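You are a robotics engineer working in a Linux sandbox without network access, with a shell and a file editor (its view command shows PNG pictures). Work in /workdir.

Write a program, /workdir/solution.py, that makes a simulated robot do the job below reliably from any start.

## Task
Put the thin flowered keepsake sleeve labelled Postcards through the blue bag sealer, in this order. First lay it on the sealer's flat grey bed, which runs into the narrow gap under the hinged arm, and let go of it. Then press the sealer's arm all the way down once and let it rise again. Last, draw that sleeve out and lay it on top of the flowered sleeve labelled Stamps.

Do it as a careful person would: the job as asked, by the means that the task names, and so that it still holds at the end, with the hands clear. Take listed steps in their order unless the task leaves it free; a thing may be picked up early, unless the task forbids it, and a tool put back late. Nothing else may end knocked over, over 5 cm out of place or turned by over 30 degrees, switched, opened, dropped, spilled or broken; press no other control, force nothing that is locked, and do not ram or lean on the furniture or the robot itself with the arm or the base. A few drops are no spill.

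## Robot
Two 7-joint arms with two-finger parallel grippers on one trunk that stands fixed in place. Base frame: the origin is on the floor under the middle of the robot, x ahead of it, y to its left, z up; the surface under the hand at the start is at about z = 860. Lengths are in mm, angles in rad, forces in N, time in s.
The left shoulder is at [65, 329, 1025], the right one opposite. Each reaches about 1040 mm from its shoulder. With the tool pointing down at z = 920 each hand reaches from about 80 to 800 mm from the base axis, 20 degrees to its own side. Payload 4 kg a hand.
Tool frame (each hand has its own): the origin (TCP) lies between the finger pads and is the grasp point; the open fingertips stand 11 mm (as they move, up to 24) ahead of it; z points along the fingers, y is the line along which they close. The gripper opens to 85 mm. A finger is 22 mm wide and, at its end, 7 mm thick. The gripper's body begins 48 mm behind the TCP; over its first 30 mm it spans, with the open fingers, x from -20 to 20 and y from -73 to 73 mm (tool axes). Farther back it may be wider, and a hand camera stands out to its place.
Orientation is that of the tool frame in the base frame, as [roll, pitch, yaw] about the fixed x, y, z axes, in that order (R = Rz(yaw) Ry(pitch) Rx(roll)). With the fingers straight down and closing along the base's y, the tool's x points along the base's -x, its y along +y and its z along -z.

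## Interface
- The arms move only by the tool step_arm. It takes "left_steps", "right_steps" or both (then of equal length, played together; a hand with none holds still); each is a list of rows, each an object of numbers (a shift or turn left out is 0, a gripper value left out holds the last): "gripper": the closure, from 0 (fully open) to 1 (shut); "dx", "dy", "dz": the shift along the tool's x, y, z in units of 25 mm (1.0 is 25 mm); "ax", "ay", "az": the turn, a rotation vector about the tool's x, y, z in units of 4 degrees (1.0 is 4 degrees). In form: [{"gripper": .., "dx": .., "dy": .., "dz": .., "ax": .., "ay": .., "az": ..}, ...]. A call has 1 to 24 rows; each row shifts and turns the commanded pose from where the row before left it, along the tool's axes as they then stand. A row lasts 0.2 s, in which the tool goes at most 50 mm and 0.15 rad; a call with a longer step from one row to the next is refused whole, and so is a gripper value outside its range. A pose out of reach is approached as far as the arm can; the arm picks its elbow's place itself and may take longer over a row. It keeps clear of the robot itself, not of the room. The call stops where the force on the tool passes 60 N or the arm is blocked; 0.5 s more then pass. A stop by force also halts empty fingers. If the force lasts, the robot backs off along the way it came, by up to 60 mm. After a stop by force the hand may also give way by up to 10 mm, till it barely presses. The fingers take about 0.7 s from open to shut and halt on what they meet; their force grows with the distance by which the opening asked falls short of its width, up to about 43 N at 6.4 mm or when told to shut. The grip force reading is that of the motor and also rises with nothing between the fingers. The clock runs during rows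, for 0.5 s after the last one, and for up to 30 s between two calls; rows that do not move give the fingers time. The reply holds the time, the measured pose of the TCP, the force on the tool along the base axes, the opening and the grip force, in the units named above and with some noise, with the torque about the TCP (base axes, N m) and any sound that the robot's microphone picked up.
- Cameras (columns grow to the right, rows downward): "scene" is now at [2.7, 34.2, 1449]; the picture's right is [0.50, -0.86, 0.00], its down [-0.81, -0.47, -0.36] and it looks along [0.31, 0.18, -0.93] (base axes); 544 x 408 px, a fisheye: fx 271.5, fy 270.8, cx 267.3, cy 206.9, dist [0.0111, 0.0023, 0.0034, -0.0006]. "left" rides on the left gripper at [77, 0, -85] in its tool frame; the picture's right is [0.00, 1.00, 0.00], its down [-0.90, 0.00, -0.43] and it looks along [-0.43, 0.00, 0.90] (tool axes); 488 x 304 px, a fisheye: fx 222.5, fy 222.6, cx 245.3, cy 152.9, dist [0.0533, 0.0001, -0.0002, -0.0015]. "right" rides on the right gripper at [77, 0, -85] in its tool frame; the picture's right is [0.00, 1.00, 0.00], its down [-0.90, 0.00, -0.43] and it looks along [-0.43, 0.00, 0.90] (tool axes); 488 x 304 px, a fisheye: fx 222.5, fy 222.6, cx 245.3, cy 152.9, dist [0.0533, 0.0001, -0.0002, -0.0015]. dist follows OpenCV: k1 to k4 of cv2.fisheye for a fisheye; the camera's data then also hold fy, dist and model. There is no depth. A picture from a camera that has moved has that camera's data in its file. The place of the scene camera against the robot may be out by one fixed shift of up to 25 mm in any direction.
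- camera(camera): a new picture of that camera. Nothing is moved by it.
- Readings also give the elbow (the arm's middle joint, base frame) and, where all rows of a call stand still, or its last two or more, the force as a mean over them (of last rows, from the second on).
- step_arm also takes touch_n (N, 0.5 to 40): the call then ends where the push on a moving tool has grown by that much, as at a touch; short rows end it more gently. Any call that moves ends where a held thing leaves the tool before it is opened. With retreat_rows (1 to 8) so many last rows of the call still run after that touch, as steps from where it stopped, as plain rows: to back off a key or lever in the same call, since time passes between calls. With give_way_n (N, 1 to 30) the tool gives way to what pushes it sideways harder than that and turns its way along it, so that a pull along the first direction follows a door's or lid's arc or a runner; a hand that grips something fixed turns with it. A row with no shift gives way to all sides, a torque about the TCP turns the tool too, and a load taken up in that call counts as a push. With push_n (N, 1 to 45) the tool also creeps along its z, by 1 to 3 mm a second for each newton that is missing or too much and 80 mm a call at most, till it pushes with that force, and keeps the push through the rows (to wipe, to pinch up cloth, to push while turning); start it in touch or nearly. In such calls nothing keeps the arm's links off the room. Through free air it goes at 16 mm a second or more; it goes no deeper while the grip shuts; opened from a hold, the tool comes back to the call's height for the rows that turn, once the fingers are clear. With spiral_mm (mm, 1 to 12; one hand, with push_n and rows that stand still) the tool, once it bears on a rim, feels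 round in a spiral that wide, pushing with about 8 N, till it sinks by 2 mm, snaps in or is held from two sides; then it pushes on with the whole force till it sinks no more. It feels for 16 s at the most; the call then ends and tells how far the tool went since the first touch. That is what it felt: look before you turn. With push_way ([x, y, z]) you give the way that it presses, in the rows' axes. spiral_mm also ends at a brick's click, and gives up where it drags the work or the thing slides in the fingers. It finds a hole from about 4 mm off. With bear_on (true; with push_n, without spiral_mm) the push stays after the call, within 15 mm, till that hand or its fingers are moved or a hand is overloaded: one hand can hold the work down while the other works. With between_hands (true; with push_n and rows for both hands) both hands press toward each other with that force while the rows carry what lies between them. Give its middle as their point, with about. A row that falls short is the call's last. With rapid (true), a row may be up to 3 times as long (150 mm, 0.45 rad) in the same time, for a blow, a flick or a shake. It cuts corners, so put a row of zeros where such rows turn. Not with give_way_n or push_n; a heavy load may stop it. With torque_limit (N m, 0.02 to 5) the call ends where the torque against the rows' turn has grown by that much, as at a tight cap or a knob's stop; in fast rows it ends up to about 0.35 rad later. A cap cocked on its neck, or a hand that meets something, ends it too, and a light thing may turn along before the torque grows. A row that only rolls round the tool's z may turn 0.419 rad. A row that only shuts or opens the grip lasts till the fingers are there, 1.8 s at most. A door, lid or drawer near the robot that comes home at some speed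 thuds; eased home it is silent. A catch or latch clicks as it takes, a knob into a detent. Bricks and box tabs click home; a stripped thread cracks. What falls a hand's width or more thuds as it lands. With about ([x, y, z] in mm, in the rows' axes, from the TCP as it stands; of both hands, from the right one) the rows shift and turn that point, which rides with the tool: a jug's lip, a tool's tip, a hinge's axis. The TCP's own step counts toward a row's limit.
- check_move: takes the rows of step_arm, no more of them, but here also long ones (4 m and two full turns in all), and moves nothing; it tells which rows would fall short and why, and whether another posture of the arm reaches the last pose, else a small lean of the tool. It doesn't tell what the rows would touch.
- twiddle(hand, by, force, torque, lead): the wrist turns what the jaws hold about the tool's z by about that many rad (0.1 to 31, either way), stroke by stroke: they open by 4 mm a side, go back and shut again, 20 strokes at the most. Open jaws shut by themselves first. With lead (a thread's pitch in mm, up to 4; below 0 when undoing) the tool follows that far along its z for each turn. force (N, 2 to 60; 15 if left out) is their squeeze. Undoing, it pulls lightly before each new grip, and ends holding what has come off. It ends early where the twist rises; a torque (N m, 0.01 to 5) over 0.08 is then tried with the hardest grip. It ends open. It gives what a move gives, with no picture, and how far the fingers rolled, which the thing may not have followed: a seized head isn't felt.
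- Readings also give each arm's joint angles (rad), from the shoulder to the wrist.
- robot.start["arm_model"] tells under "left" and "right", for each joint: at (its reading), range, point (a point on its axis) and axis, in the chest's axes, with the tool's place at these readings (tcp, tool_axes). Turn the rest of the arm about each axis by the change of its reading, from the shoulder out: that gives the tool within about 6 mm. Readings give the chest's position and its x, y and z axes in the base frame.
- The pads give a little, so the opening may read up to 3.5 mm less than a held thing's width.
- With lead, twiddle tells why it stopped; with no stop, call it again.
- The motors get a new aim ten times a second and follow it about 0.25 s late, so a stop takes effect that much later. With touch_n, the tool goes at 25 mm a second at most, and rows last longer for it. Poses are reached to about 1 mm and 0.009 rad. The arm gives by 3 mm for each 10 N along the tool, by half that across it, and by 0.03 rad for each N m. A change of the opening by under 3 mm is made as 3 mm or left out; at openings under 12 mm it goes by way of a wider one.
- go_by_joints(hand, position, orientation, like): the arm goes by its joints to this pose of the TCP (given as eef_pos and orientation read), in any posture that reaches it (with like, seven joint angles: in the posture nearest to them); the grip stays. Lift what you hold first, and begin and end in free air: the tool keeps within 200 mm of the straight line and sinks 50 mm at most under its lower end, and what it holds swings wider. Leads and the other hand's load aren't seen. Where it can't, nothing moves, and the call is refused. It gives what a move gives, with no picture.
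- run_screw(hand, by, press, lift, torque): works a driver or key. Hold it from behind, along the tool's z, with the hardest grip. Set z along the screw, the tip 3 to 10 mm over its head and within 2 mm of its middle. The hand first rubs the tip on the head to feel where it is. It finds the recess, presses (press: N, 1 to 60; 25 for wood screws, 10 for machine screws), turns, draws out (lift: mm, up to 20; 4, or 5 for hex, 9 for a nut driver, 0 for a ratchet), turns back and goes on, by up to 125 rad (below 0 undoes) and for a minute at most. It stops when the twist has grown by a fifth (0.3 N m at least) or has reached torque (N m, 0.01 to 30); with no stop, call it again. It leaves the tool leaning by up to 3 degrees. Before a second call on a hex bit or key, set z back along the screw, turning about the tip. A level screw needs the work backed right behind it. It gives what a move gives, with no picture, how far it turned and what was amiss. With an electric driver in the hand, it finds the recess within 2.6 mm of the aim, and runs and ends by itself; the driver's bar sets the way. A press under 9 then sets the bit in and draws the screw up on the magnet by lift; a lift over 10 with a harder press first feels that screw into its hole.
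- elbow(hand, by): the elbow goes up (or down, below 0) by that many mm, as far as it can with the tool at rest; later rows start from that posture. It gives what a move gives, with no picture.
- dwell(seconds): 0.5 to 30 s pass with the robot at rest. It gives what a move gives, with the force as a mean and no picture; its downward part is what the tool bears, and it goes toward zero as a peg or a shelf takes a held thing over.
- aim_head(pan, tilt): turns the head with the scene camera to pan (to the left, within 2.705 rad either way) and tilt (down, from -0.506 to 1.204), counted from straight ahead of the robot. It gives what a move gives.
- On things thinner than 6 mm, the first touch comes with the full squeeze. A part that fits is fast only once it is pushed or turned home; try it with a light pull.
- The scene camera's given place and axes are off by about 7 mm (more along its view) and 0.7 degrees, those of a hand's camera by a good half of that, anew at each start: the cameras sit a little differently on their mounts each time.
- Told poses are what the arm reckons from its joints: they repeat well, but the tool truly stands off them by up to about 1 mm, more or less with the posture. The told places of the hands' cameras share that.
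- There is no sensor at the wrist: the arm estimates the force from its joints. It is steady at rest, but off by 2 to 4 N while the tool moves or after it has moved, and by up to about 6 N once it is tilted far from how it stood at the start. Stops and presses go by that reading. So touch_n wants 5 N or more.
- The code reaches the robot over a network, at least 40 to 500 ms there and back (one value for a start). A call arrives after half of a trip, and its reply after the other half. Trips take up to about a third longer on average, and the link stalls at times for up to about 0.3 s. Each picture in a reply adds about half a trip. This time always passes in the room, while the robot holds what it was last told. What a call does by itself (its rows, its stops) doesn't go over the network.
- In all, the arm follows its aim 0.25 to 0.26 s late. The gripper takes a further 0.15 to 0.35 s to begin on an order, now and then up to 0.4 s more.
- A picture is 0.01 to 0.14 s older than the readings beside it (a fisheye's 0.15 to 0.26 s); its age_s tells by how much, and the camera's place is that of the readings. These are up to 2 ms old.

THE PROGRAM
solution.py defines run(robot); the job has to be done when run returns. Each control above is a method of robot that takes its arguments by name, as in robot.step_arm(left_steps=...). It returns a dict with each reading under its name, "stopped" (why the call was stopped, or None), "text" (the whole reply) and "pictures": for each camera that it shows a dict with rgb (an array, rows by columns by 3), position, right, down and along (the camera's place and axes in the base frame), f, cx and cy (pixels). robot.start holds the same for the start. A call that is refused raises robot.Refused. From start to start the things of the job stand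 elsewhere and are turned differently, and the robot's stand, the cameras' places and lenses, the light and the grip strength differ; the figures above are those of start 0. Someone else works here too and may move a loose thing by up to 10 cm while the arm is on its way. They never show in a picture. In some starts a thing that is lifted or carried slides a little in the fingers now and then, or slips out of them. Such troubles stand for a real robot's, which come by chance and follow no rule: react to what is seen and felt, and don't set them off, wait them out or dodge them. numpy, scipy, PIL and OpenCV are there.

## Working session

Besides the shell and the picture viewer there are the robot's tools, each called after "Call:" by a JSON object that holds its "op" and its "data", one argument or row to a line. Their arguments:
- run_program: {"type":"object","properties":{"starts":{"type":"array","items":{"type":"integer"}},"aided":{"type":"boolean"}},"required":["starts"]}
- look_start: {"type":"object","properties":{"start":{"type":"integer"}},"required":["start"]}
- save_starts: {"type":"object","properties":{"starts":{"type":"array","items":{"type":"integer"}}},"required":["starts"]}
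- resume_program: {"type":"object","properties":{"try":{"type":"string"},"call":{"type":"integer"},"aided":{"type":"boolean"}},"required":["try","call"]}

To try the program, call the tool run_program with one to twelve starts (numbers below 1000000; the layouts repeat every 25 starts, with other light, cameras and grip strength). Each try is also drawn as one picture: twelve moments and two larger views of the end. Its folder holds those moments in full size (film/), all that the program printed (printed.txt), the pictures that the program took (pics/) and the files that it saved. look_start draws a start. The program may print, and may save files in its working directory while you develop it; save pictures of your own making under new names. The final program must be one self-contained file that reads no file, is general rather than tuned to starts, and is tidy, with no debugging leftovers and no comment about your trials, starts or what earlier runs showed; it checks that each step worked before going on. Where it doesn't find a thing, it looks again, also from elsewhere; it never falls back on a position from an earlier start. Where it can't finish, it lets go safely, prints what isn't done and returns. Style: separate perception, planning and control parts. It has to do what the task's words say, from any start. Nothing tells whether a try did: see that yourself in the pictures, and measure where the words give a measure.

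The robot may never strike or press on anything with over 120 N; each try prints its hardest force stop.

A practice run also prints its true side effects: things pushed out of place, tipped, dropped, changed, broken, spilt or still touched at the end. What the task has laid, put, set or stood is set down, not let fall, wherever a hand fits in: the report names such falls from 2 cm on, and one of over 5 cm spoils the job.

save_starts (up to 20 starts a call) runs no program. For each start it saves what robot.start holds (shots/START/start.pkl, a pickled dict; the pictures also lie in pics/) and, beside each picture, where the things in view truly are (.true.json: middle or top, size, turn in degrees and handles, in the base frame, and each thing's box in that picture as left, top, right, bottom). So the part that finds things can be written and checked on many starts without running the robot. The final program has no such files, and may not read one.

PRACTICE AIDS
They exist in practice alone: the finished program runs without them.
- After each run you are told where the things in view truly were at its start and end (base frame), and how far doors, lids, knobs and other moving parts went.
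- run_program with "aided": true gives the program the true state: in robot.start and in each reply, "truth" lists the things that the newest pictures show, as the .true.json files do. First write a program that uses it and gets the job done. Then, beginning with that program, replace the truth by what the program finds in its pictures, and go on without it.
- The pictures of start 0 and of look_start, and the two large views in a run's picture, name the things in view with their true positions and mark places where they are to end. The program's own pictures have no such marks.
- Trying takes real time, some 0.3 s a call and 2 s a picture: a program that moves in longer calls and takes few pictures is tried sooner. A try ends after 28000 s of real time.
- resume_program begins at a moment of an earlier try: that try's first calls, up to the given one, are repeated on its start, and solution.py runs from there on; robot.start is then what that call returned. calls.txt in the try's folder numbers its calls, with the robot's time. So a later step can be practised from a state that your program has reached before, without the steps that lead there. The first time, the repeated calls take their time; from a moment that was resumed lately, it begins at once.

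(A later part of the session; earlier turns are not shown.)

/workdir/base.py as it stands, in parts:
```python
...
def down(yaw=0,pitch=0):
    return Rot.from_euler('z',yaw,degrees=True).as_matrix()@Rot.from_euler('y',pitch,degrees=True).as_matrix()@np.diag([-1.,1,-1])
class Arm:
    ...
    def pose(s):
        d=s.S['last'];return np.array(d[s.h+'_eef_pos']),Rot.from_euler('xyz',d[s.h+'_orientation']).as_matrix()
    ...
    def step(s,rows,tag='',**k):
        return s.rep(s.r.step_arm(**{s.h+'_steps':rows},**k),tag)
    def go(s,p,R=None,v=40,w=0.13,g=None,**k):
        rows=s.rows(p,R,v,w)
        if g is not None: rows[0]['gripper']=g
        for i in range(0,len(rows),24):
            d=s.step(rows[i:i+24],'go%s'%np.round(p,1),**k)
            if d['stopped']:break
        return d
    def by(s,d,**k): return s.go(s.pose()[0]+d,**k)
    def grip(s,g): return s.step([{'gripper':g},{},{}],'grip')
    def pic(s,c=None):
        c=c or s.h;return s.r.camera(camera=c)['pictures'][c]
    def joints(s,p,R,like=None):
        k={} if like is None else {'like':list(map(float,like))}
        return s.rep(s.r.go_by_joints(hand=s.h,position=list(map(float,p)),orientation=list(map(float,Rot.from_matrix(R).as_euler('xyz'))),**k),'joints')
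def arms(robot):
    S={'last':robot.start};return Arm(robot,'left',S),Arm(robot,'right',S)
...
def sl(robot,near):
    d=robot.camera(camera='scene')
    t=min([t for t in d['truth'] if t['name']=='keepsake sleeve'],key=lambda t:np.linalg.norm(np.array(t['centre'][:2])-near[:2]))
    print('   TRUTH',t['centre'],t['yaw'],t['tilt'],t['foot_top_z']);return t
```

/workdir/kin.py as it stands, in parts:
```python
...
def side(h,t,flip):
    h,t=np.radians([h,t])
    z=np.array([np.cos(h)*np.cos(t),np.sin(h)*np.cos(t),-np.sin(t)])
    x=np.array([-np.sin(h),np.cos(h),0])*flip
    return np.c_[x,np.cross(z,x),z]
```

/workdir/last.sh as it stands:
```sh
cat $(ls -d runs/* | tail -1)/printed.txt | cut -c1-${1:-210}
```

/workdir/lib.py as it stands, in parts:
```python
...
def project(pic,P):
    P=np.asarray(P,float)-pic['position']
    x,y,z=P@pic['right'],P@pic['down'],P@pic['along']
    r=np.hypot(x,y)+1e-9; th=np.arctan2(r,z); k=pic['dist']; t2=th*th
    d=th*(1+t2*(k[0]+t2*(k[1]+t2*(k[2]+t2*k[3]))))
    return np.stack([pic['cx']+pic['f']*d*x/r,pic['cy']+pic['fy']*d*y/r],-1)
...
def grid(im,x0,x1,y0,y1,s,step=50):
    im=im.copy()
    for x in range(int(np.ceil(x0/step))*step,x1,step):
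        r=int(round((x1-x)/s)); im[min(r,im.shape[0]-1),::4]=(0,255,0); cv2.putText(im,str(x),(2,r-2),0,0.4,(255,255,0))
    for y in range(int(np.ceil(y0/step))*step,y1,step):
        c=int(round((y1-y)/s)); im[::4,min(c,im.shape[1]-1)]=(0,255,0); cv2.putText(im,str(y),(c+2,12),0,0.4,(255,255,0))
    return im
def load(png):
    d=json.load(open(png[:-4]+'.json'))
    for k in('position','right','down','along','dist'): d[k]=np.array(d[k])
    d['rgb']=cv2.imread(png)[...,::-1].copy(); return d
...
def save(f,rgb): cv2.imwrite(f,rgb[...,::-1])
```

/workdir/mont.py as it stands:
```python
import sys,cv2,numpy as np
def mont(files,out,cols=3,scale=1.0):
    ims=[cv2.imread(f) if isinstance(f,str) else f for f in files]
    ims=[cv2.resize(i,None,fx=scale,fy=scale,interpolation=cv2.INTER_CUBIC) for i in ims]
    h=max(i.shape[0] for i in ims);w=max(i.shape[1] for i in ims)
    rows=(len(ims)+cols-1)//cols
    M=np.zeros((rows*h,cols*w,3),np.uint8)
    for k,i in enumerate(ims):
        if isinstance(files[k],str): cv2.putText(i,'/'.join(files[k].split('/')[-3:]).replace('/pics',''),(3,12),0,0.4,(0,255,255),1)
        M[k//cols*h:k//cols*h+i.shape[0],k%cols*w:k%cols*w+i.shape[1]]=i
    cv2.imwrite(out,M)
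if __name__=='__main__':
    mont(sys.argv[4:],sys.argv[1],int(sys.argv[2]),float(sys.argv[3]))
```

```bash
cd /workdir; sh last.sh 150 | head -34
```

```text
go[ 380 -450 1200] right 6.2 [379.8, -450.4, 1200.1] [3.137, 0.0, -3.14] F [-1.1, 0.8, 0.4] T [-0.06, -0.15, -0.15] w 85.2 0.1 q [-1.32  0.51 -1.75  1
go[240 117 960] left 8.4 [240.1, 116.9, 959.1] [3.136, -0.002, -3.138] F [0.4, -0.1, 1.1] T [0.01, 0.11, 0.07] w 0.0 13.0 q [ 0.65  0.06 -0.22  2.11  
go[240 117 895] left 9.6 [240.1, 115.8, 895.6] [-3.138, 0.003, 3.138] F [0.8, 0.3, 1.1] T [-0.06, 0.27, 0.11] w 0.0 13.6 q [ 0.67  0.17 -0.23  2.24  0
go[240 117 870] left 11.9 [240.2, 117.0, 886.9] [-3.136, 0.005, 3.14] F [0.7, 0.4, 1.1] T [-0.16, 0.16, 0.14] w 0.0 12.8 q [ 0.67  0.19 -0.23  2.26  0
go[240.2 117.  884.4] left 12.9 [240.2, 117.0, 886.7] [-3.136, 0.005, 3.14] F [0.2, 1.2, 5.5] T [-0.15, 0.17, 0.15] w 0.0 12.9 q [ 0.67  0.19 -0.23  2
go[ 240.2 -133.   886.7] left 17.2 [240.4, -132.6, 886.7] [-3.136, 0.005, -3.142] F [0.5, 1.6, 6.2] T [0.0, 0.23, -0.02] w 0.0 12.9 q [ 1.06  0.61 -0.
   TRUTH [240.0, -132.0, 861.0] -180.0 0 [860.0, 863.0]
go[ 300.4 -132.6  886.7] left 19.6 [299.2, -133.1, 886.7] [-3.135, 0.003, 3.138] F [-1.7, -1.0, 5.1] T [0.09, 0.12, 0.13] w 0.0 13.4 q [ 0.95  0.66 -0
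   TRUTH [299.0, -133.0, 861.0] 180.0 0 [860.0, 863.0]
go[ 299.2 -133.1  886.7] left 22.9 [300.3, -133.1, 886.8] [-3.141, 0.002, -2.359] F [-1.5, 0.8, 4.7] T [0.01, 0.04, 0.06] w 0.0 12.5 q [ 1.08  0.65 -0
   TRUTH [299.0, -133.0, 861.0] -180.0 0 [860.0, 863.0]
go[ 300.3 -133.1  886.8] left 26.2 [300.6, -133.5, 886.8] [-3.138, -0.004, -3.135] F [1.9, 0.8, 4.5] T [-0.17, 0.2, 0.1] w 0.0 12.8 q [ 0.94  0.67 -0.
   TRUTH [299.0, -132.0, 861.0] -180.0 0 [860.0, 863.0]
===== 0.6 3
go[ 300.6 -133.5  901.8] left 27.7 [299.6, -132.7, 898.5] [-3.141, -0.005, -3.134] F [0.0, 0.0, -0.5] T [-0.03, 0.07, 0.05] w 0.0 13.8 q [ 0.96  0.65 
go[ 299. -132.  895.] left 29.2 [299.2, -132.0, 895.1] [3.14, 0.004, 3.14] F [-0.7, -0.2, -0.1] T [0.13, -0.02, 0.14] w 34.0 0.1 q [ 0.96  0.65 -0.21 
go[ 299.2 -132.   870.1] left 31.6 [299.1, -132.4, 885.9] [3.14, 0.002, 3.14] F [-1.1, 0.8, 0.0] T [-0.23, -0.1, 0.18] w 34.0 0.1 q [ 0.96  0.66 -0.22
go[ 299.1 -132.4  882.9] left 32.6 [299.1, -132.7, 885.8] [3.142, 0.004, 3.14] F [-1.5, 1.9, 3.9] T [-0.14, -0.01, 0.17] w 34.0 0.6 q [ 0.96  0.66 -0.
go[ 299.1 -132.7  885.8] left 36.2 [300.0, -132.6, 886.0] [-3.14, 0.0, -2.094] F [0.7, -0.6, 3.6] T [0.21, 0.28, 0.09] w 34.0 0.8 q [ 1.12  0.65  0.06
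   TRUTH [292.0, -141.0, 861.0] -177.0 0 [860.0, 863.0]
go[ 300.  -132.6  886. ] left 40.3 [300.5, -132.8, 886.0] [3.14, 0.002, -3.142] F [0.2, -0.8, 4.4] T [0.1, -0.11, 0.22] w 34.0 0.5 q [ 0.96  0.67 -0.2
   TRUTH [291.0, -140.0, 861.0] -178.0 0 [860.0, 863.0]
===== 0.45 3
go[ 300.5 -132.8  901. ] left 41.7 [299.3, -132.6, 898.0] [3.134, -0.001, 3.14] F [0.3, -0.6, 0.0] T [0.11, -0.04, 0.05] w 34.0 0.1 q [ 0.96  0.65 -0.
go[ 291. -140.  895.] left 43.2 [291.0, -138.9, 894.6] [-3.14, -0.002, 3.14] F [1.1, -1.3, 0.8] T [0.18, 0.31, 0.08] w 46.8 0.1 q [ 0.97  0.66 -0.23  
go[ 291.  -138.9  869.6] left 45.7 [290.7, -140.2, 884.5] [3.141, -0.002, 3.14] F [0.8, -0.4, 1.7] T [-0.04, 0.2, 0.1] w 46.8 0.3 q [ 0.97  0.67 -0.23
go[ 290.7 -140.2  881.5] left 46.7 [290.7, -140.4, 884.4] [-3.14, -0.002, 3.14] F [0.5, 0.7, 5.8] T [0.0, 0.14, 0.16] w 47.2 0.2 q [ 0.97  0.67 -0.23 
go[ 290.7 -140.4  884.4] left 50.6 [291.4, -140.0, 884.3] [-3.14, 0.0, -2.096] F [2.5, -0.5, 5.3] T [0.26, 0.35, 0.1] w 47.2 0.4 q [ 1.14  0.65  0.04 
   TRUTH [284.0, -145.0, 861.0] -175.0 0 [860.0, 863.0]
go[ 291.4 -140.   884.3] left 54.6 [290.8, -140.7, 884.3] [-3.14, 0.002, -3.136] F [0.5, -1.2, 5.0] T [0.18, 0.26, 0.1] w 47.2 0.9 q [ 0.97  0.67 -0.2
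   TRUTH [298.0, -139.0, 861.0] 179.0 0 [860.0, 863.0]
===== 0.3 3
go[ 290.8 -140.7  899.3] left 56.0 [290.6, -139.7, 896.5] [-3.14, 0.002, -3.136] F [0.4, -0.2, -0.4] T [0.01, 0.23, 0.12] w 46.8 0.1 q [ 0.97  0.65 -0
go[ 298. -139.  895.] left 57.5 [298.1, -139.0, 894.3] [-3.141, 0.0, 3.136] F [-0.1, 0.8, 0.8] T [-0.11, 0.17, 0.19] w 60.0 0.1 q [ 0.96  0.66 -0.24  
```

```bash
cd /workdir; python3 -c "
from lib import *
out=[]
for n in ('005','007','010','012'):
    p=load(f'runs/003_start6/pics/{n}_right.png')
    s=.4
    xs=np.arange(-90,90,s);zs=np.arange(200,-40,-s)
    Z,X=np.meshgrid(zs,xs,indexing='ij')
    uv=project(p,np.stack([X+330.2,np.full_like(X,129.6-12),Z+1099.6],-1)).astype(np.float32)
    im=cv2.remap(p['rgb'],uv[...,0],uv[...,1],cv2.INTER_CUBIC)
    im=(255*(im/255.)**.6).astype(np.uint8)
    out.append(grid(im,-40,200,-90,90,s,20))
save('v/a.png',np.hstack(out))
"
```

```text
(no output)
```

View /workdir/v/a.png

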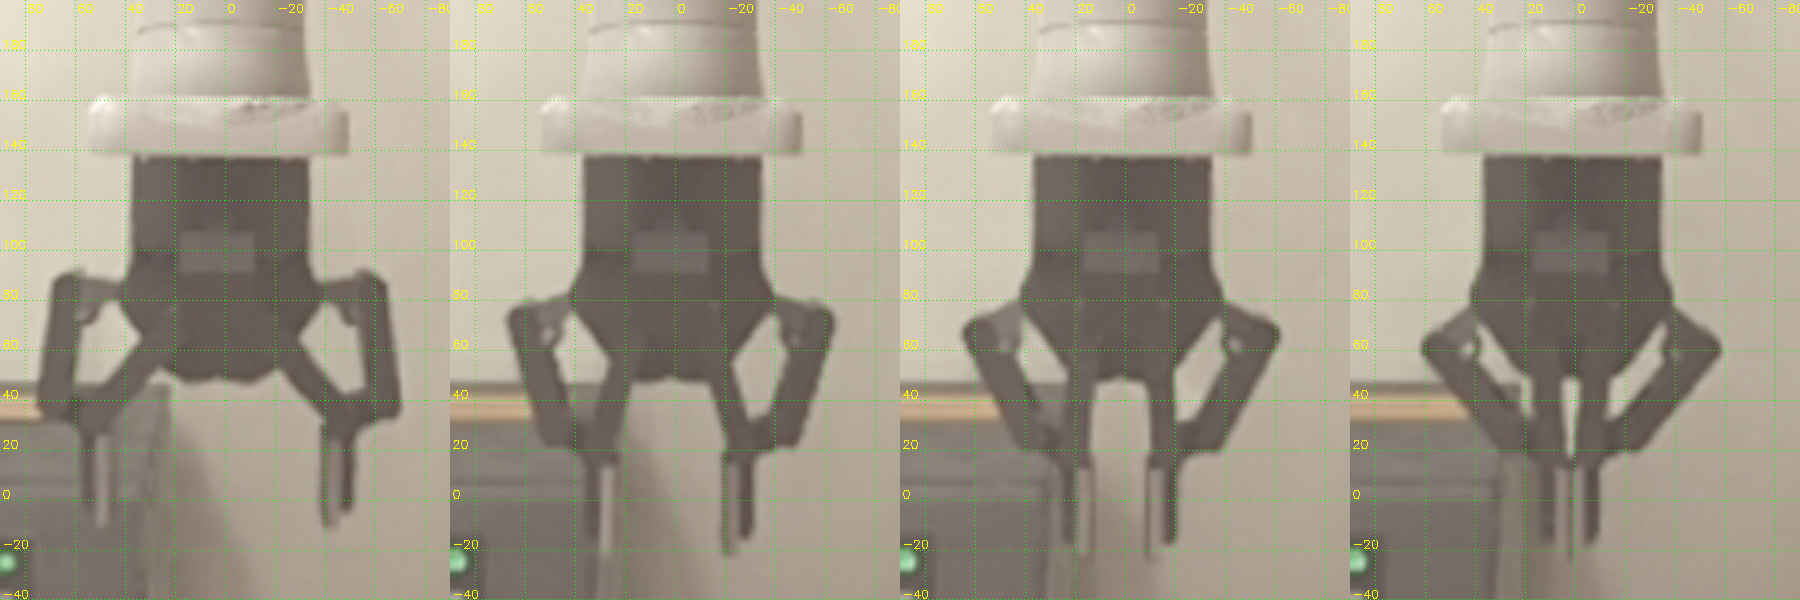

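```bash
cd /workdir; cat >> kin.py <<'E'
def aik(hand,p,R,psi):
    sg=1 if hand=='left' else -1
    S=np.array([60,330.*sg,1025]);a,b=420.8,314.3
    W=np.array(p)-309.5*R[:,2];d=np.linalg.norm(W-S);u=(W-S)/d
    n0=np.array([0,0,1.])-u*u[2];n0/=np.linalg.norm(n0);n1=np.cross(n0,u)*sg
    A=np.arccos((a*a+d*d-b*b)/(2*a*d));psi=np.radians(psi)
    z=u*np.cos(A)+(n0*np.cos(psi)+n1*np.sin(psi))*np.sin(A);f=(W-S-a*z)/b
    y=np.cross(z,f);y/=np.linalg.norm(y)
    e1=Rot.from_matrix(np.c_[np.cross(y,z),y,z]).as_euler('ZYZ')
    e2=Rot.from_matrix(np.c_[np.cross(y,f),y,f].T@R@np.diag([-1.,-1,1])).as_euler('ZYZ')
    return np.r_[e1,np.arccos(z@f),e2]*[-sg,1,sg,1,sg,1,sg]
E
cat > e1.py <<'E'
def hv(h): return np.array([np.cos(np.radians(h)),np.sin(np.radians(h)),0])
def drag(L,xy,z,d):
    L.go([*xy,1080],down(0),g=1);L.go([*xy,z+24+12],down(0))
    L.by([0,0,-20],v=2,touch_n=5);L.by([0,0,-2.5])
    for k in d: L.by([*k,0],v=10)
    L.by([0,0,20]);L.go([*L.pose()[0][:2],1080],down(0));L.pic()
def run(robot):
    L,R=arms(robot)
    d=robot.aim_head(pan=0.0,tilt=1.2)
    R.joints([300,-620,1150],down(-60),aik('right',[300,-620,1150],down(-60),0))
    drag(L,[245,117],860,[(-17,0),(0,60)])
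    t=sl(robot,L.pose()[0]);c=np.array(t['centre'],float)
    g=np.array([c[0]-50,c[1]-80,878]);pre=g-55*hv(60)
    for dz,tl in((200,60),(90,20)):
        p=pre+[0,0,dz];L.joints(p,side(60,tl,1),aik('left',p,side(60,tl,1),15))
    L.grip(0.23);L.pic();L.pic('scene')
    L.go(pre,side(60,4,1),v=15);L.go(g,side(60,4,1),v=5,touch_n=10);L.pic()
    L.step([{'gripper':x} for x in (.4,.6,.8,1,1,1,1)]);L.pic();sl(robot,c)
    L.go(g+[0,0,62],side(60,4,1),v=20)
    p=np.array([375,-12,940.]);L.go(p,side(110,4,1),v=25);sl(robot,p)
    L.go(p-[0,0,12],side(110,4,1),v=5)
    L.step([{'gripper':x} for x in (.8,.6,.4,.23,.23,.23)]);sl(robot,p)
    L.by(-55*hv(110),v=10);L.go(L.pose()[0]+[0,0,150],side(110,45,1))
    t=sl(robot,p);c=np.array(t['centre'],float)
    L.joints([*c[:2],1100],down(0),aik('left',[*c[:2],1100],down(0),0))
    drag(L,c[:2],910,[(0,145-c[1]),(440-c[0],0)]);t=sl(robot,p)
    L.go([510,237,1090],down(0));L.pic()
    L.by([0,0,-50],v=2,touch_n=5)
    for i in range(14):
        d=L.by([0,1.2,-7],v=4)
        T=[t for t in robot.camera(camera='scene')['truth'] if t['name']=='bag sealer arm'] if i>8 else []
        print([t['now'] for t in T],[k for k in d if 'sound' in k or 'hear' in k],d['text'][-60:].replace('\n','|'))
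        if d['left_wrist_force'][2]>40:break
    L.by([0,-15,120],v=10)
E
cat kin.py base.py e1.py > solution.py
```

```text
(no output)
```

Call:
{"op": "run_program", "data": {
  "starts": [6],
  "aided": true
}}

```text
start 6: the program ran to its end; ended at 103 s after 68 calls; force stops 0; side effects: sealer was pushed out of place; sleeve is still touched; picture: runs/006_start6/film.png
truly, at the start (base frame, mm): keepsake sleeve middle [240.0, 117.0, 861.0], turned -180.0 degrees; bag sealer bed top [440.0, 145.0, 910.0], turned 90.0 degrees; bag sealer arm middle [510.0, 151.0, 976.0], turned to -0.0 degrees (shut 0.0, open 16.0); keepsake sleeve middle [487.0, -171.0, 861.0], turned 11.0 degrees; bag sealer timer dial middle [456.0, -5.0, 884.0], turned to 0.0 degrees (shut 0.0, open 120.0); bag sealer middle [432.0, 130.0, 902.0], turned -90.0 degrees; slide viewer power switch middle [445.0, -380.0, 909.0], turned to -0.0 degrees (shut 0.0, open 40.0); slide viewer middle [540.0, -430.0, 945.0], turned -90.0 degrees; slide viewer focus dial middle [442.0, -465.0, 903.0], turned to 0.0 degrees (shut 0.0, open 180.0)
truly, at the end (base frame, mm): keepsake sleeve middle [118.0, 157.0, 741.0], turned -165.0 degrees; bag sealer bed top [575.0, 142.0, 910.0], turned 86.0 degrees; bag sealer arm middle [645.0, 143.0, 976.0], turned to -0.0 degrees (shut 0.0, open 16.0); keepsake sleeve middle [487.0, -171.0, 861.0], turned 11.0 degrees; bag sealer middle [566.0, 127.0, 902.0], turned -94.0 degrees; photo slide middle [300.0, -600.0, 865.0], turned -90.0 degrees; photo slide middle [300.0, -660.0, 865.0], turned -90.0 degrees; slide tray middle [330.0, -660.0, 866.0], turned 90.0 degrees; photo slide middle [360.0, -600.0, 865.0], turned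 -90.0 degrees; photo slide middle [360.0, -660.0, 865.0], turned -90.0 degrees; photo slide middle [300.0, -720.0, 865.0], turned -90.0 degrees; bag sealer plug middle [788.0, 130.0, 970.0], turned -90.0 degrees; photo slide middle [360.0, -720.0, 865.0], turned -90.0 degrees; bag sealer timer dial middle [581.0, -9.0, 884.0], turned to 0.0 degrees (shut 0.0, open 120.0); slide viewer focus dial middle [442.0, -465.0, 903.0], turned to 0.0 degrees (shut 0.0, open 180.0); slide viewer power switch middle [445.0, -380.0, 909.0], turned to -0.0 degrees (shut 0.0, open 40.0)
truly, parts that move: bag sealer arm turns from 0 (shut) to 16 (open) degrees: -0 at the start, -0 to -0 on the way, -0 at the end; bag sealer timer dial turns from 0 (shut) to 120 (open) degrees: 0 at the start, 0 to 0 on the way, 0 at the end; slide viewer power switch turns from 0 (shut) to 40 (open) degrees: -0 at the start, -0 to -0 on the way, -0 at the end; slide viewer focus dial turns from 0 (shut) to 180 (open) degrees: 0 at the start, 0 to 0 on the way, 0 at the end
 1.51 -0.04  1.25  3.  ] None 
[] []  1.0, 0.0], [0.0, 0.0, 1.0]]|head pan, tilt: [-0.002, 1.201]
go[510.6 244.4 997.7] left 87.5 [509.8, 244.5, 997.1] [3.14, 0.002, 3.14] F [0.8, -0.1, -0.2] T [0.02, 0.21, 0.26] w 0.0 19.5 q [ 0.27  0.39  0.11  1.52 -0.04  1.23  3.  ] None 
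[] []  1.0, 0.0], [0.0, 0.0, 1.0]]|head pan, tilt: [-0.002, 1.201]
go[509.8 245.7 990.1] left 88.7 [509.8, 245.5, 990.3] [3.14, 0.002, 3.14] F [0.9, 0.7, 0.3] T [-0.19, -0.01, 0.27] w 0.0 18.9 q [ 0.26  0.4   0.11  1.54 -0.04  1.2   3.  ] None 
[] []  1.0, 0.0], [0.0, 0.0, 1.0]]|head pan, tilt: [-0.002, 1.201]
go[509.8 246.7 983.3] left 89.9 [510.2, 246.9, 983.7] [3.14, 0.002, 3.14] F [0.8, -0.8, 0.7] T [0.09, 0.12, 0.25] w 0.0 18.7 q [ 0.26  0.4   0.11  1.55 -0.04  1.18  3.  ] None 
[] []  1.0, 0.0], [0.0, 0.0, 1.0]]|head pan, tilt: [-0.002, 1.201]
go[510.2 248.1 976.7] left 91.1 [510.3, 247.9, 976.6] [3.14, 0.002, 3.14] F [0.9, -0.7, -0.1] T [0.11, 0.23, 0.22] w 0.0 18.7 q [ 0.25  0.41  0.11  1.57 -0.04  1.16  3.01] None 
[] []  1.0, 0.0], [0.0, 0.0, 1.0]]|head pan, tilt: [-0.002, 1.201]
go[510.3 249.1 969.6] left 92.3 [510.5, 249.2, 969.6] [3.14, 0.002, 3.14] F [1.4, -0.6, 0.0] T [0.15, 0.26, 0.21] w 0.0 18.8 q [ 0.25  0.42  0.11  1.58 -0.04  1.14  3.01] None 
[-0.0] []  1.0, 0.0], [0.0, 0.0, 1.0]]|head pan, tilt: [-0.002, 1.201]
go[510.5 250.4 962.6] left 94.0 [510.5, 250.4, 962.3] [3.14, 0.002, 3.14] F [1.6, -0.2, 0.1] T [0.11, 0.05, 0.17] w 0.0 18.4 q [ 0.24  0.42  0.1   1.6  -0.05  1.12  3.01] None 
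[-0.0] []  1.0, 0.0], [0.0, 0.0, 1.0]]|head pan, tilt: [-0.002, 1.201]
go[510.5 251.6 955.3] left 95.7 [510.4, 252.0, 955.0] [3.14, 0.002, 3.14] F [0.2, -0.2, -0.3] T [0.17, 0.04, 0.2] w 0.0 18.8 q [ 0.21  0.43  0.06  1.61 -0.03  1.1   3.  ] None 
[-0.0] []  1.0, 0.0], [0.0, 0.0, 1.0]]|head pan, tilt: [-0.002, 1.201]
go[510.4 253.2 948. ] left 97.4 [509.8, 253.0, 948.3] [3.14, 0.002, 3.14] F [1.4, 0.6, -0.5] T [0.02, 0.47, 0.09] w 0.0 18.3 q [ 0.21  0.44  0.06  1.62 -0.03  1.08  3.  ] None 
[-0.0] []  1.0, 0.0], [0.0, 0.0, 1.0]]|head pan, tilt: [-0.002, 1.201]
go[509.8 254.2 941.3] left 99.0 [510.5, 254.0, 941.8] [3.14, 0.002, 3.14] F [1.9, 0.1, -0.3] T [0.0, 0.39, 0.08] w 0.0 18.6 q [ 0.15  0.45 -0.02  1.63  0.01  1.06  2.97] None 
[-0.0] []  1.0, 0.0], [0.0, 0.0, 1.0]]|head pan, tilt: [-0.002, 1.201]
go[ 510.5  239.  1061.8] left 102.9 [510.5, 239.2, 1061.6] [3.14, 0.004, 3.14] F [1.5, -0.5, -0.2] T [0.04, 0.35, -0.04] w 0.0 18.6 q [ 0.17  0.36 -0.04  1.36  0.02  1.42  2.93] None
```

```bash
cd /workdir; sh last.sh 260 | sed -E 's/T \[[^]]*\]//; s/\] \[[^]]*\] F/] F/' | head -52; D=$(ls -d runs/* | tail -1); python3 mont.py v/a.png 4 0.9 $(ls $D/pics/*.png | tail -n +4 | head -13)
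```

```text
joints right 5.6 [299.9, -620.5, 1149.5] F [0.1, 0.1, -0.4]  w 85.2 0.1 q [-0.87  0.15  0.01  1.36 -0.    1.63  2.98] None 
go[ 245  117 1080] left 7.6 [244.4, 117.0, 1078.9] F [1.0, -0.5, 0.8]  w 0.0 13.0 q [ 0.64 -0.06 -0.2   1.81 -0.01  1.4   2.3 ] None 
go[245 117 896] left 9.4 [246.0, 116.6, 897.0] F [-0.1, -0.7, 1.3]  w 0.0 12.6 q [ 0.65  0.18 -0.23  2.23  0.06  0.73  2.23] None 
go[246.  116.6 877. ] left 11.5 [246.8, 116.2, 886.8] F [0.5, -0.5, 1.4]  w 0.0 13.5 q [ 0.65  0.2  -0.22  2.25  0.07  0.69  2.22] stopped in row 7 (left hand): the force on the tool changed by as much as was asked; th
go[246.8 116.2 884.3] left 12.5 [246.8, 116.2, 886.6] F [-0.1, 0.3, 5.9]  w 0.0 12.6 q [ 0.65  0.2  -0.23  2.25  0.07  0.69  2.22] None 
go[229.8 116.2 886.6] left 13.8 [231.0, 115.8, 886.7] F [1.7, 0.2, 4.5]  w 0.0 13.4 q [ 0.68  0.18 -0.24  2.28  0.07  0.68  2.17] None 
go[231.  175.8 886.7] left 16.0 [229.7, 174.7, 886.7] F [0.7, -2.6, 4.9]  w 0.0 13.0 q [ 0.54  0.09 -0.21  2.39  0.03  0.65  2.39] None 
go[229.7 174.7 906.7] left 17.1 [229.6, 176.5, 904.7] F [2.0, -0.8, 0.4]  w 0.0 13.4 q [ 0.53  0.04 -0.21  2.36  0.01  0.74  2.4 ] None 
go[ 229.6  176.5 1080. ] left 18.9 [229.1, 176.3, 1080.1] F [0.5, -0.5, -0.9]  w 0.0 13.0 q [ 0.51 -0.2  -0.17  1.92 -0.04  1.42  2.47] None 
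   TRUTH [223.0, 177.0, 861.0] 180.0 0 [860.0, 863.0]
joints left 22.4 [145.8, 49.5, 1077.9] F [0.7, 0.4, 0.2]  w 0.0 13.4 q [ 1.06  0.34 -0.67  1.55  0.39  1.82  1.9 ] None 
joints left 24.7 [145.5, 49.3, 968.1] F [0.8, -1.9, 1.7]  w 0.0 12.9 q [ 1.49  0.89 -0.32  1.51  0.5   2.02  1.68] None 
grip left 27.0 [145.6, 49.3, 968.3] F [0.9, -1.8, 1.9]  w 65.2 0.1 q [ 1.49  0.89 -0.33  1.51  0.5   2.02  1.68] None 
go[145.5  49.4 878. ] left 30.0 [145.5, 49.0, 877.2] F [-1.1, 1.1, 2.1]  w 65.2 0.2 q [ 1.67  1.22 -0.04  1.4   0.46  2.    1.76] None 
go[173.  97. 878.] left 33.2 [173.3, 96.9, 878.3] F [-0.6, 0.4, 1.3]  w 65.2 0.0 q [ 1.62  1.16 -0.04  1.6   0.48  1.85  1.7 ] None 
 left 36.9 [173.0, 97.2, 878.5] F [-0.3, 0.6, 0.9]  w 3.2 17.8 q [ 1.62  1.16 -0.05  1.6   0.48  1.85  1.7 ] None 
   TRUTH [224.0, 179.0, 871.0] 180.0 4 [862.0, 881.0]
go[173.  97. 940.] left 39.4 [173.0, 96.5, 940.4] F [-0.2, 1.7, 0.2]  w 3.2 18.1 q [ 1.63  1.03 -0.04  1.64  0.48  1.94  1.75] None 
go[375. -12. 940.] left 41.6 [269.2, 44.9, 939.6] F [-0.3, 1.3, 0.5]  w 3.2 17.8 q [1.69 1.38 0.99 1.17 0.11 2.05 2.6 ] None 
   TRUTH [283.0, 141.0, 933.0] -157.0 4 [924.0, 942.0]
go[375. -12. 928.] left 43.4 [274.9, 39.4, 940.9] F [-1.9, 1.5, 0.3]  w 3.2 17.2 q [ 1.77  1.56  1.39  1.15 -0.1   2.05  2.91] None 
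go[375. -12. 928.] left 45.5 [277.8, 37.7, 941.0] F [-1.7, 1.1, 0.7]  w 3.2 18.2 q [1.69 1.39 1.03 1.13 0.09 2.05 2.64] None 
 left 48.6 [277.7, 37.8, 941.0] F [-2.2, 1.3, 0.9]  w 66.5 0.1 q [1.69 1.39 1.03 1.14 0.08 2.05 2.63] None 
   TRUTH [291.0, 123.0, 911.0] -157.0 1 [909.0, 914.0]
go[296.5 -13.9 941. ] left 50.0 [277.7, 37.7, 941.0] F [-2.2, 1.3, 1.0]  w 66.5 0.4 q [1.69 1.39 1.03 1.14 0.08 2.05 2.63] None 
go[ 277.7   37.7 1091. ] left 51.0 [277.1, 35.2, 953.1] F [-1.4, 0.7, 1.0]  w 66.0 0.1 q [1.67 1.31 0.96 1.14 0.11 2.05 2.56] None 
   TRUTH [291.0, 119.0, 918.0] -156.0 4 [910.0, 926.0]
joints left 55.8 [291.0, 119.2, 1100.2] F [1.8, -0.6, -1.1]  w 66.0 0.1 q [0.79 0.   0.06 1.68 0.   1.46 2.4 ] None 
go[ 291.  119. 1080.] left 57.5 [291.1, 118.8, 1079.5] F [1.4, -0.1, 0.0]  w 0.0 18.7 q [ 0.79  0.    0.05  1.75 -0.    1.39  2.4 ] None 
go[291. 119. 946.] left 59.1 [290.8, 119.4, 946.1] F [1.9, -1.7, -0.5]  w 0.0 18.7 q [ 0.76  0.14  0.03  2.06 -0.01  0.94  2.41] None 
go[290.8 119.4 926.1] left 61.9 [291.0, 119.3, 926.6] F [1.6, 0.1, 1.1]  w 0.0 18.8 q [ 0.76  0.17  0.03  2.1  -0.01  0.87  2.41] None 
go[291.  119.3 924.1] left 62.9 [291.1, 119.5, 923.6] F [1.5, 0.3, 1.3]  w 0.0 18.5 q [ 0.76  0.18  0.03  2.11 -0.01  0.86  2.41] None 
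go[291.1 145.5 923.6] left 64.3 [290.2, 145.8, 923.4] F [2.4, -0.3, 0.1]  w 0.0 18.6 q [ 0.71  0.14  0.04  2.15 -0.01  0.84  2.48] None 
go[439.2 145.8 923.4] left 68.1 [433.7, 146.3, 920.7] F [-9.3, 0.0, 0.6]  w 0.0 18.3 q [ 0.5   0.4   0.07  1.78 -0.04  0.97  2.73] None 
go[433.7 146.3 940.7] left 69.2 [439.0, 145.9, 943.4] F [-0.3, -0.6, -0.2]  w 0.0 18.6 q [ 0.5   0.37  0.07  1.74 -0.03  1.03  2.72] None 
go[ 439.   145.9 1080. ] left 70.8 [438.2, 145.0, 1080.6] F [1.9, -0.9, -0.1]  w 0.0 18.9 q [ 0.48  0.26  0.04  1.44 -0.01  1.44  2.7 ] None 
   TRUTH [487.0, -171.0, 861.0] 11.0 0 [860.0, 863.0]
go[ 510  237 1090] left 73.1 [511.1, 237.3, 1089.8] F [1.0, 0.2, 0.4]  w 0.0 18.8 q [ 0.29  0.35  0.14  1.28 -0.05  1.51  2.99] None 
go[ 511.1  237.3 1039.8] left 79.2 [510.5, 237.4, 1041.6] F [0.7, 0.1, 0.8]  w 0.0 17.8 q [ 0.29  0.37  0.13  1.42 -0.04  1.36  2.98] None 
go[ 511.1  237.3 1039.8] left 80.1 [510.3, 237.4, 1040.0] F [0.7, 0.4, 1.0]  w 0.0 18.3 q [ 0.29  0.37  0.12  1.42 -0.04  1.35  2.98] None 
go[ 510.3  238.6 1033. ] left 81.4 [510.1, 238.6, 1032.3] F [0.7, -0.2, 1.5]  w 0.0 19.0 q [ 0.28  0.37  0.12  1.44 -0.04  1.33  2.99] None 
[] []  1.0, 0.0], [0.0, 0.0, 1.0]]|head pan, tilt: [-0.002, 1.201]
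go[ 510.1  239.8 1025.3] left 82.6 [510.4, 239.5, 1024.9] F [1.0, 0.3, 2.1]  w 0.0 18.6 q [ 0.28  0.38  0.12  1.46 -0.04  1.31  2.99] None 
[] []  1.0, 0.0], [0.0, 0.0, 1.0]]|head pan, tilt: [-0.002, 1.201]
go[ 510.4  240.7 1017.9] left 83.9 [510.7, 240.7, 1018.8] F [0.5, 0.6, 0.9]  w 0.0 18.1 q [ 0.28  0.38  0.12  1.47 -0.04  1.29  2.99] None 
[] []  1.0, 0.0], [0.0, 0.0, 1.0]]|head pan, tilt: [-0.002, 1.201]
go[ 510.7  241.9 1011.8] left 85.1 [510.4, 242.1, 1011.3] F [0.7, -0.5, 0.2]  w 0.0 18.5 q [ 0.27  0.38  0.12  1.49 -0.04  1.27  3.  ] None 
[] []  1.0, 0.0], [0.0, 0.0, 1.0]]|head pan, tilt: [-0.002, 1.201]
go[ 510.4  243.3 1004.3] left 86.3 [510.6, 243.2, 1004.7] F [0.5, -0.8, -0.1]  w 0.0 18.5 q [ 0.27  0.39  0.12  1.51 -0.04  1.25  3.  ] None 
[] []  1.0, 0.0], [0.0, 0.0, 1.0]]|head pan, tilt: [-0.002, 1.201]
go[510.6 244.4 997.7] left 87.5 [509.8, 244.5, 997.1] F [0.8, -0.1, -0.2]  w 0.0 19.5 q [ 0.27  0.39  0.11  1.52 -0.04  1.23  3.  ] None 
[] []  1.0, 0.0], [0.0, 0.0, 1.0]]|head pan, tilt: [-0.002, 1.201]
```

View /workdir/v/a.png

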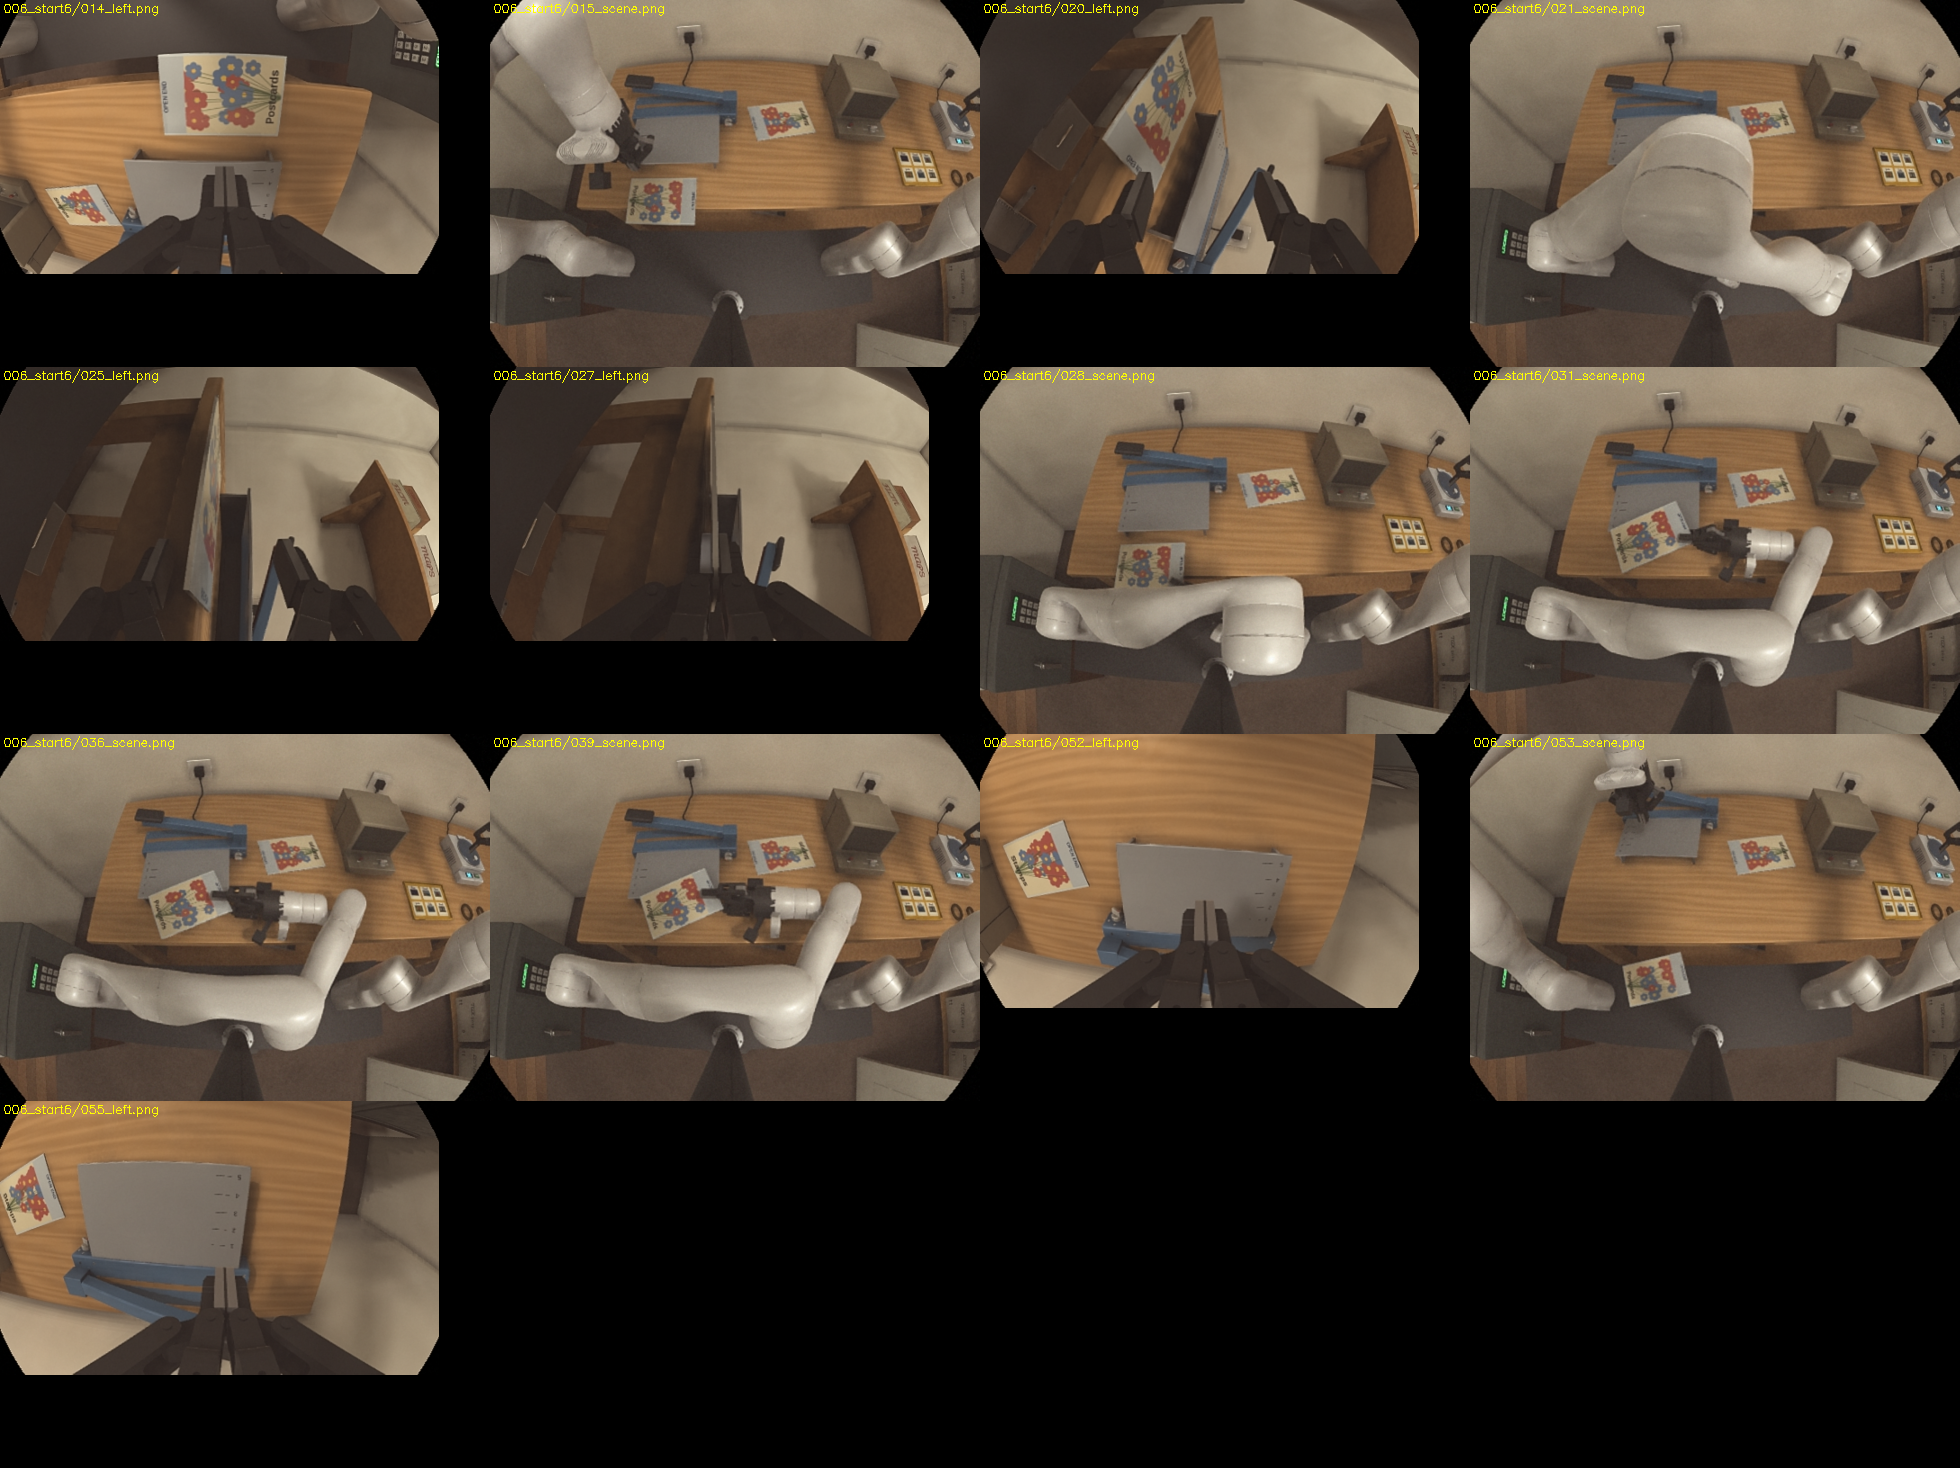

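```bash
cd /workdir
cat > reach.py <<'E'
import numpy as np
from scipy.spatial.transform import Rotation as Rot
from kin import side
PSI=np.radians(np.arange(-75,76,7.5))
def segd(A,B,C,D,n=8):
    t=np.linspace(0,1,n)[:,None,None,None];P=A+(B-A)*t
    C=np.array(C,float);D=np.array(D,float);s=np.clip((P-C)@(D-C)/((D-C)@(D-C)),0,1)
    return np.linalg.norm(P-C-s[...,None]*(D-C),axis=-1).min(0)
def margins(hand,p,R):
    sg=1 if hand=='left' else -1
    S=np.array([60,330.*sg,1025]);a,b=420.8,314.3
    p=p[:,None];zt=R[:,None,:,2];W=p-309.5*zt;d=np.linalg.norm(W-S,axis=-1,keepdims=True);u=(W-S)/d
    n0=np.array([0,0,1.])-u*u[...,2:];n0/=np.linalg.norm(n0,axis=-1,keepdims=True);n1=np.cross(n0,u)*sg
    A=np.arccos(np.clip((a*a+d*d-b*b)/(2*a*d),-1,1))
    z=u*np.cos(A)+(n0*np.cos(PSI)[:,None]+n1*np.sin(PSI)[:,None])*np.sin(A);E=S+a*z;f=(W-E)/b
    q6=np.arccos(np.clip((f*zt).sum(-1),-1,1))
    W=W+0*E;p=p+0*E
    m=[(2.04-q6)*200,(d[...,0]-245)+0*q6,730-d[...,0]+0*q6,E[...,2]-1000]
    for C,D,r in(([-62,0,700],[-62,0,1500],27),([-30,0,1500],[0,0,1475],55),([60,-330*sg,700],[60,-330*sg,1400],52)):
        m+=[segd(S+0*E,E,C,D)-r-48,segd(E,W,C,D)-r-45,segd(W,p-80*zt,C,D)-r-42]
    C,D=[60,330*sg,700],[60,330*sg,1030]
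    m+=[segd(W,p-80*zt,C,D)-50-42,segd(p+24*zt,p-80*zt,C,D)-50-22]
    return np.min(m,0)
H=np.arange(-180,180,5)
def win(hand,fp,t,th=10):
    R=np.array([side(h,t,1) for h in H]);p=np.array([fp(h) if callable(fp) else fp for h in H],float)
    ok=margins(hand,p,R).max(1)>th
    e=np.flatnonzero(np.diff(np.r_[0,ok,0]))
    return ' '.join(f'[{H[i]},{H[j-1]}]' for i,j in zip(e[::2],e[1::2]))
if __name__=='__main__':
  for ex in(150,250):
    print('edge',ex)
    for y in(0,50,100,150,200,250):
        p=[ex-28,y,878];print(' table',y,'L',win('left',p,4),' R',win('right',p,4))
    for y in(0,100,200,300):
        p=[ex+82,y,928];print(' bedfront',y,'L',win('left',p,4),' R',win('right',p,4))
    for y in (-60,40,250,350):
      for dx in(110,210):
        p=[ex+dx,y,928];print(' bedside',dx,y,'L',win('left',p,4),' R',win('right',p,4))
  for c in[(256,-158),(258,-125),(279,-354),(330,-182),(416,-195),(488,-185),(535,-143),(264,-251)]:
    for t,z in((13,910),(38,890)):
        fp=lambda h:[c[0]-90*np.cos(np.radians(h)),c[1]-90*np.sin(np.radians(h)),z]
        print(' stamps',c,t,'L',win('left',fp,t),' R',win('right',fp,t))
E
python3 reach.py
```

```text
edge 150
 table 0 L [-180,-120] [-35,-30] [30,55] [145,175]  R [-180,-145] [-55,-30] [30,35] [120,175]
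 table 50 L [-180,-125] [-30,-10] [40,65] [135,175]  R [-180,-150] [-45,-10] [40,45] [120,175]
 table 100 L [-180,-125] [-25,5] [55,90] [120,175]  R [-180,-160] [-40,5] [115,175]
 table 150 L [-180,-120] [-25,20] [60,175]  R [-180,-165] [-30,20] [60,60] [105,175]
 table 200 L [-180,-110] [-15,30] [65,175]  R [-180,-170] [-15,30] [65,70] [80,175]
 table 250 L [-180,-120] [20,35] [70,95] [165,175]  R [-180,-180] [20,35] [70,175]
 bedfront 0 L [-180,-105] [-20,-20] [20,45] [170,175]  R [-180,-170] [-45,-20] [20,20] [105,175]
 bedfront 100 L [-180,-105] [-5,0] [35,90] [165,175]  R [-180,-175] [-30,0] [35,35] [100,175]
 bedfront 200 L [-180,-90] [15,20] [50,130] [155,175]  R [-5,20] [50,175]
 bedfront 300 L [-180,-65] [45,175]  R [30,160]
 bedside 110 -60 L [-180,-100] [-30,-30] [5,30] [175,175]  R [-180,-170] [-80,-25] [5,5] [100,175]
 bedside 210 -60 L [-165,-80] [-25,30] [55,60]  R [-85,0] [80,165]
 bedside 110 40 L [-180,-100] [-10,-10] [25,70] [175,175]  R [-180,-175] [-35,-10] [25,25] [100,175]
 bedside 210 40 L [-165,-80] [-5,80]  R [-65,20] [80,165]
 bedside 110 250 L [-180,-75] [30,145] [170,175]  R [10,165]
 bedside 210 250 L [-155,-65] [35,125]  R [5,150]
 bedside 110 350 L [-180,-50] [60,175]  R [40,150]
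 bedside 210 350 L [-135,-45] [55,145]  R [25,135]
edge 250
 table 0 L [-180,-105] [-25,-20] [20,45] [165,175]  R [-180,-165] [-45,-20] [20,25] [105,175]
 table 50 L [-180,-105] [-15,-10] [30,60] [75,75] [160,175]  R [-180,-170] [-40,-10] [30,35] [100,175]
 table 100 L [-180,-100] [-10,0] [35,95] [160,175]  R [-180,-175] [-30,0] [35,40] [95,175]
 table 150 L [-180,-95] [0,10] [45,115] [150,175]  R [-180,-180] [-20,10] [45,55] [90,175]
 table 200 L [-180,-85] [10,20] [50,175]  R [-5,20] [50,175]
 table 250 L [-180,-75] [20,30] [50,175]  R [10,30] [50,170]
 bedfront 0 L [-170,-85] [-15,70]  R [-70,15] [85,170]
 bedfront 100 L [-170,-85] [5,90]  R [-20,35] [80,170]
 bedfront 200 L [-165,-75] [25,115]  R [-5,160]
 bedfront 300 L [-150,-60] [45,140]  R [20,145]
 bedside 110 -60 L [-165,-80] [-25,30] [55,60]  R [-85,0] [80,165]
 bedside 210 -60 L [-150,60]  R [-80,5] [60,150]
 bedside 110 40 L [-165,-80] [-5,80]  R [-65,20] [80,165]
 bedside 210 40 L [-150,-60] [-10,75]  R [-65,30] [55,150]
 bedside 110 250 L [-155,-65] [35,125]  R [5,150]
 bedside 210 250 L [-135,-50] [30,115]  R [-20,-20] [0,130]
 bedside 110 350 L [-135,-45] [55,145]  R [25,135]
 bedside 210 350 L [-120,-35] [45,130]  R [15,120]
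 stamps (256, -158) 13 L [-165,-100] [-40,-40] [-10,15]  R [-90,-40] [-10,0] [85,175]
 stamps (256, -158) 38 L [-175,-90] [-45,-40] [-10,15]  R [-180,-40] [-10,-10] [90,175]
 stamps (258, -125) 13 L [-170,-100] [-35,-35] [-5,20]  R [-80,-70] [-60,-35] [-5,5] [90,175]
 stamps (258, -125) 38 L [-180,-95] [-5,20]  R [-180,-40] [-5,-5] [95,175]
 stamps (279, -354) 13 L [-145,-35]  R [-145,-45] [35,135]
 stamps (279, -354) 38 L [-145,-35]  R [-180,-55] [45,175]
 stamps (330, -182) 13 L [-155,-85] [-40,-35] [-10,5]  R [-95,-35] [70,150]
 stamps (330, -182) 38 L [-160,-70] [-55,5]  R [-180,-20] [75,175]
 stamps (416, -195) 13 L [-140,-65] [-45,0]  R [-95,-20] [60,135]
 stamps (416, -195) 38 L [-145,5]  R [-115,-20] [65,160]
 stamps (488, -185) 13 L [-130,5]  R [-85,-15] [55,125]
 stamps (488, -185) 38 L [-130,30]  R [-105,-15] [55,140]
 stamps (535, -143) 13 L [-125,35]  R [-80,-10] [55,120]
 stamps (535, -143) 38 L [-125,35]  R [-90,-5] [50,130]
 stamps (264, -251) 13 L [-155,-85] [-55,-50] [-20,-10]  R [-120,-50] [-25,-20] [60,160]
 stamps (264, -251) 38 L [-160,-45] [-30,-10]  R [-180,-45] [-30,-30] [70,175]
```

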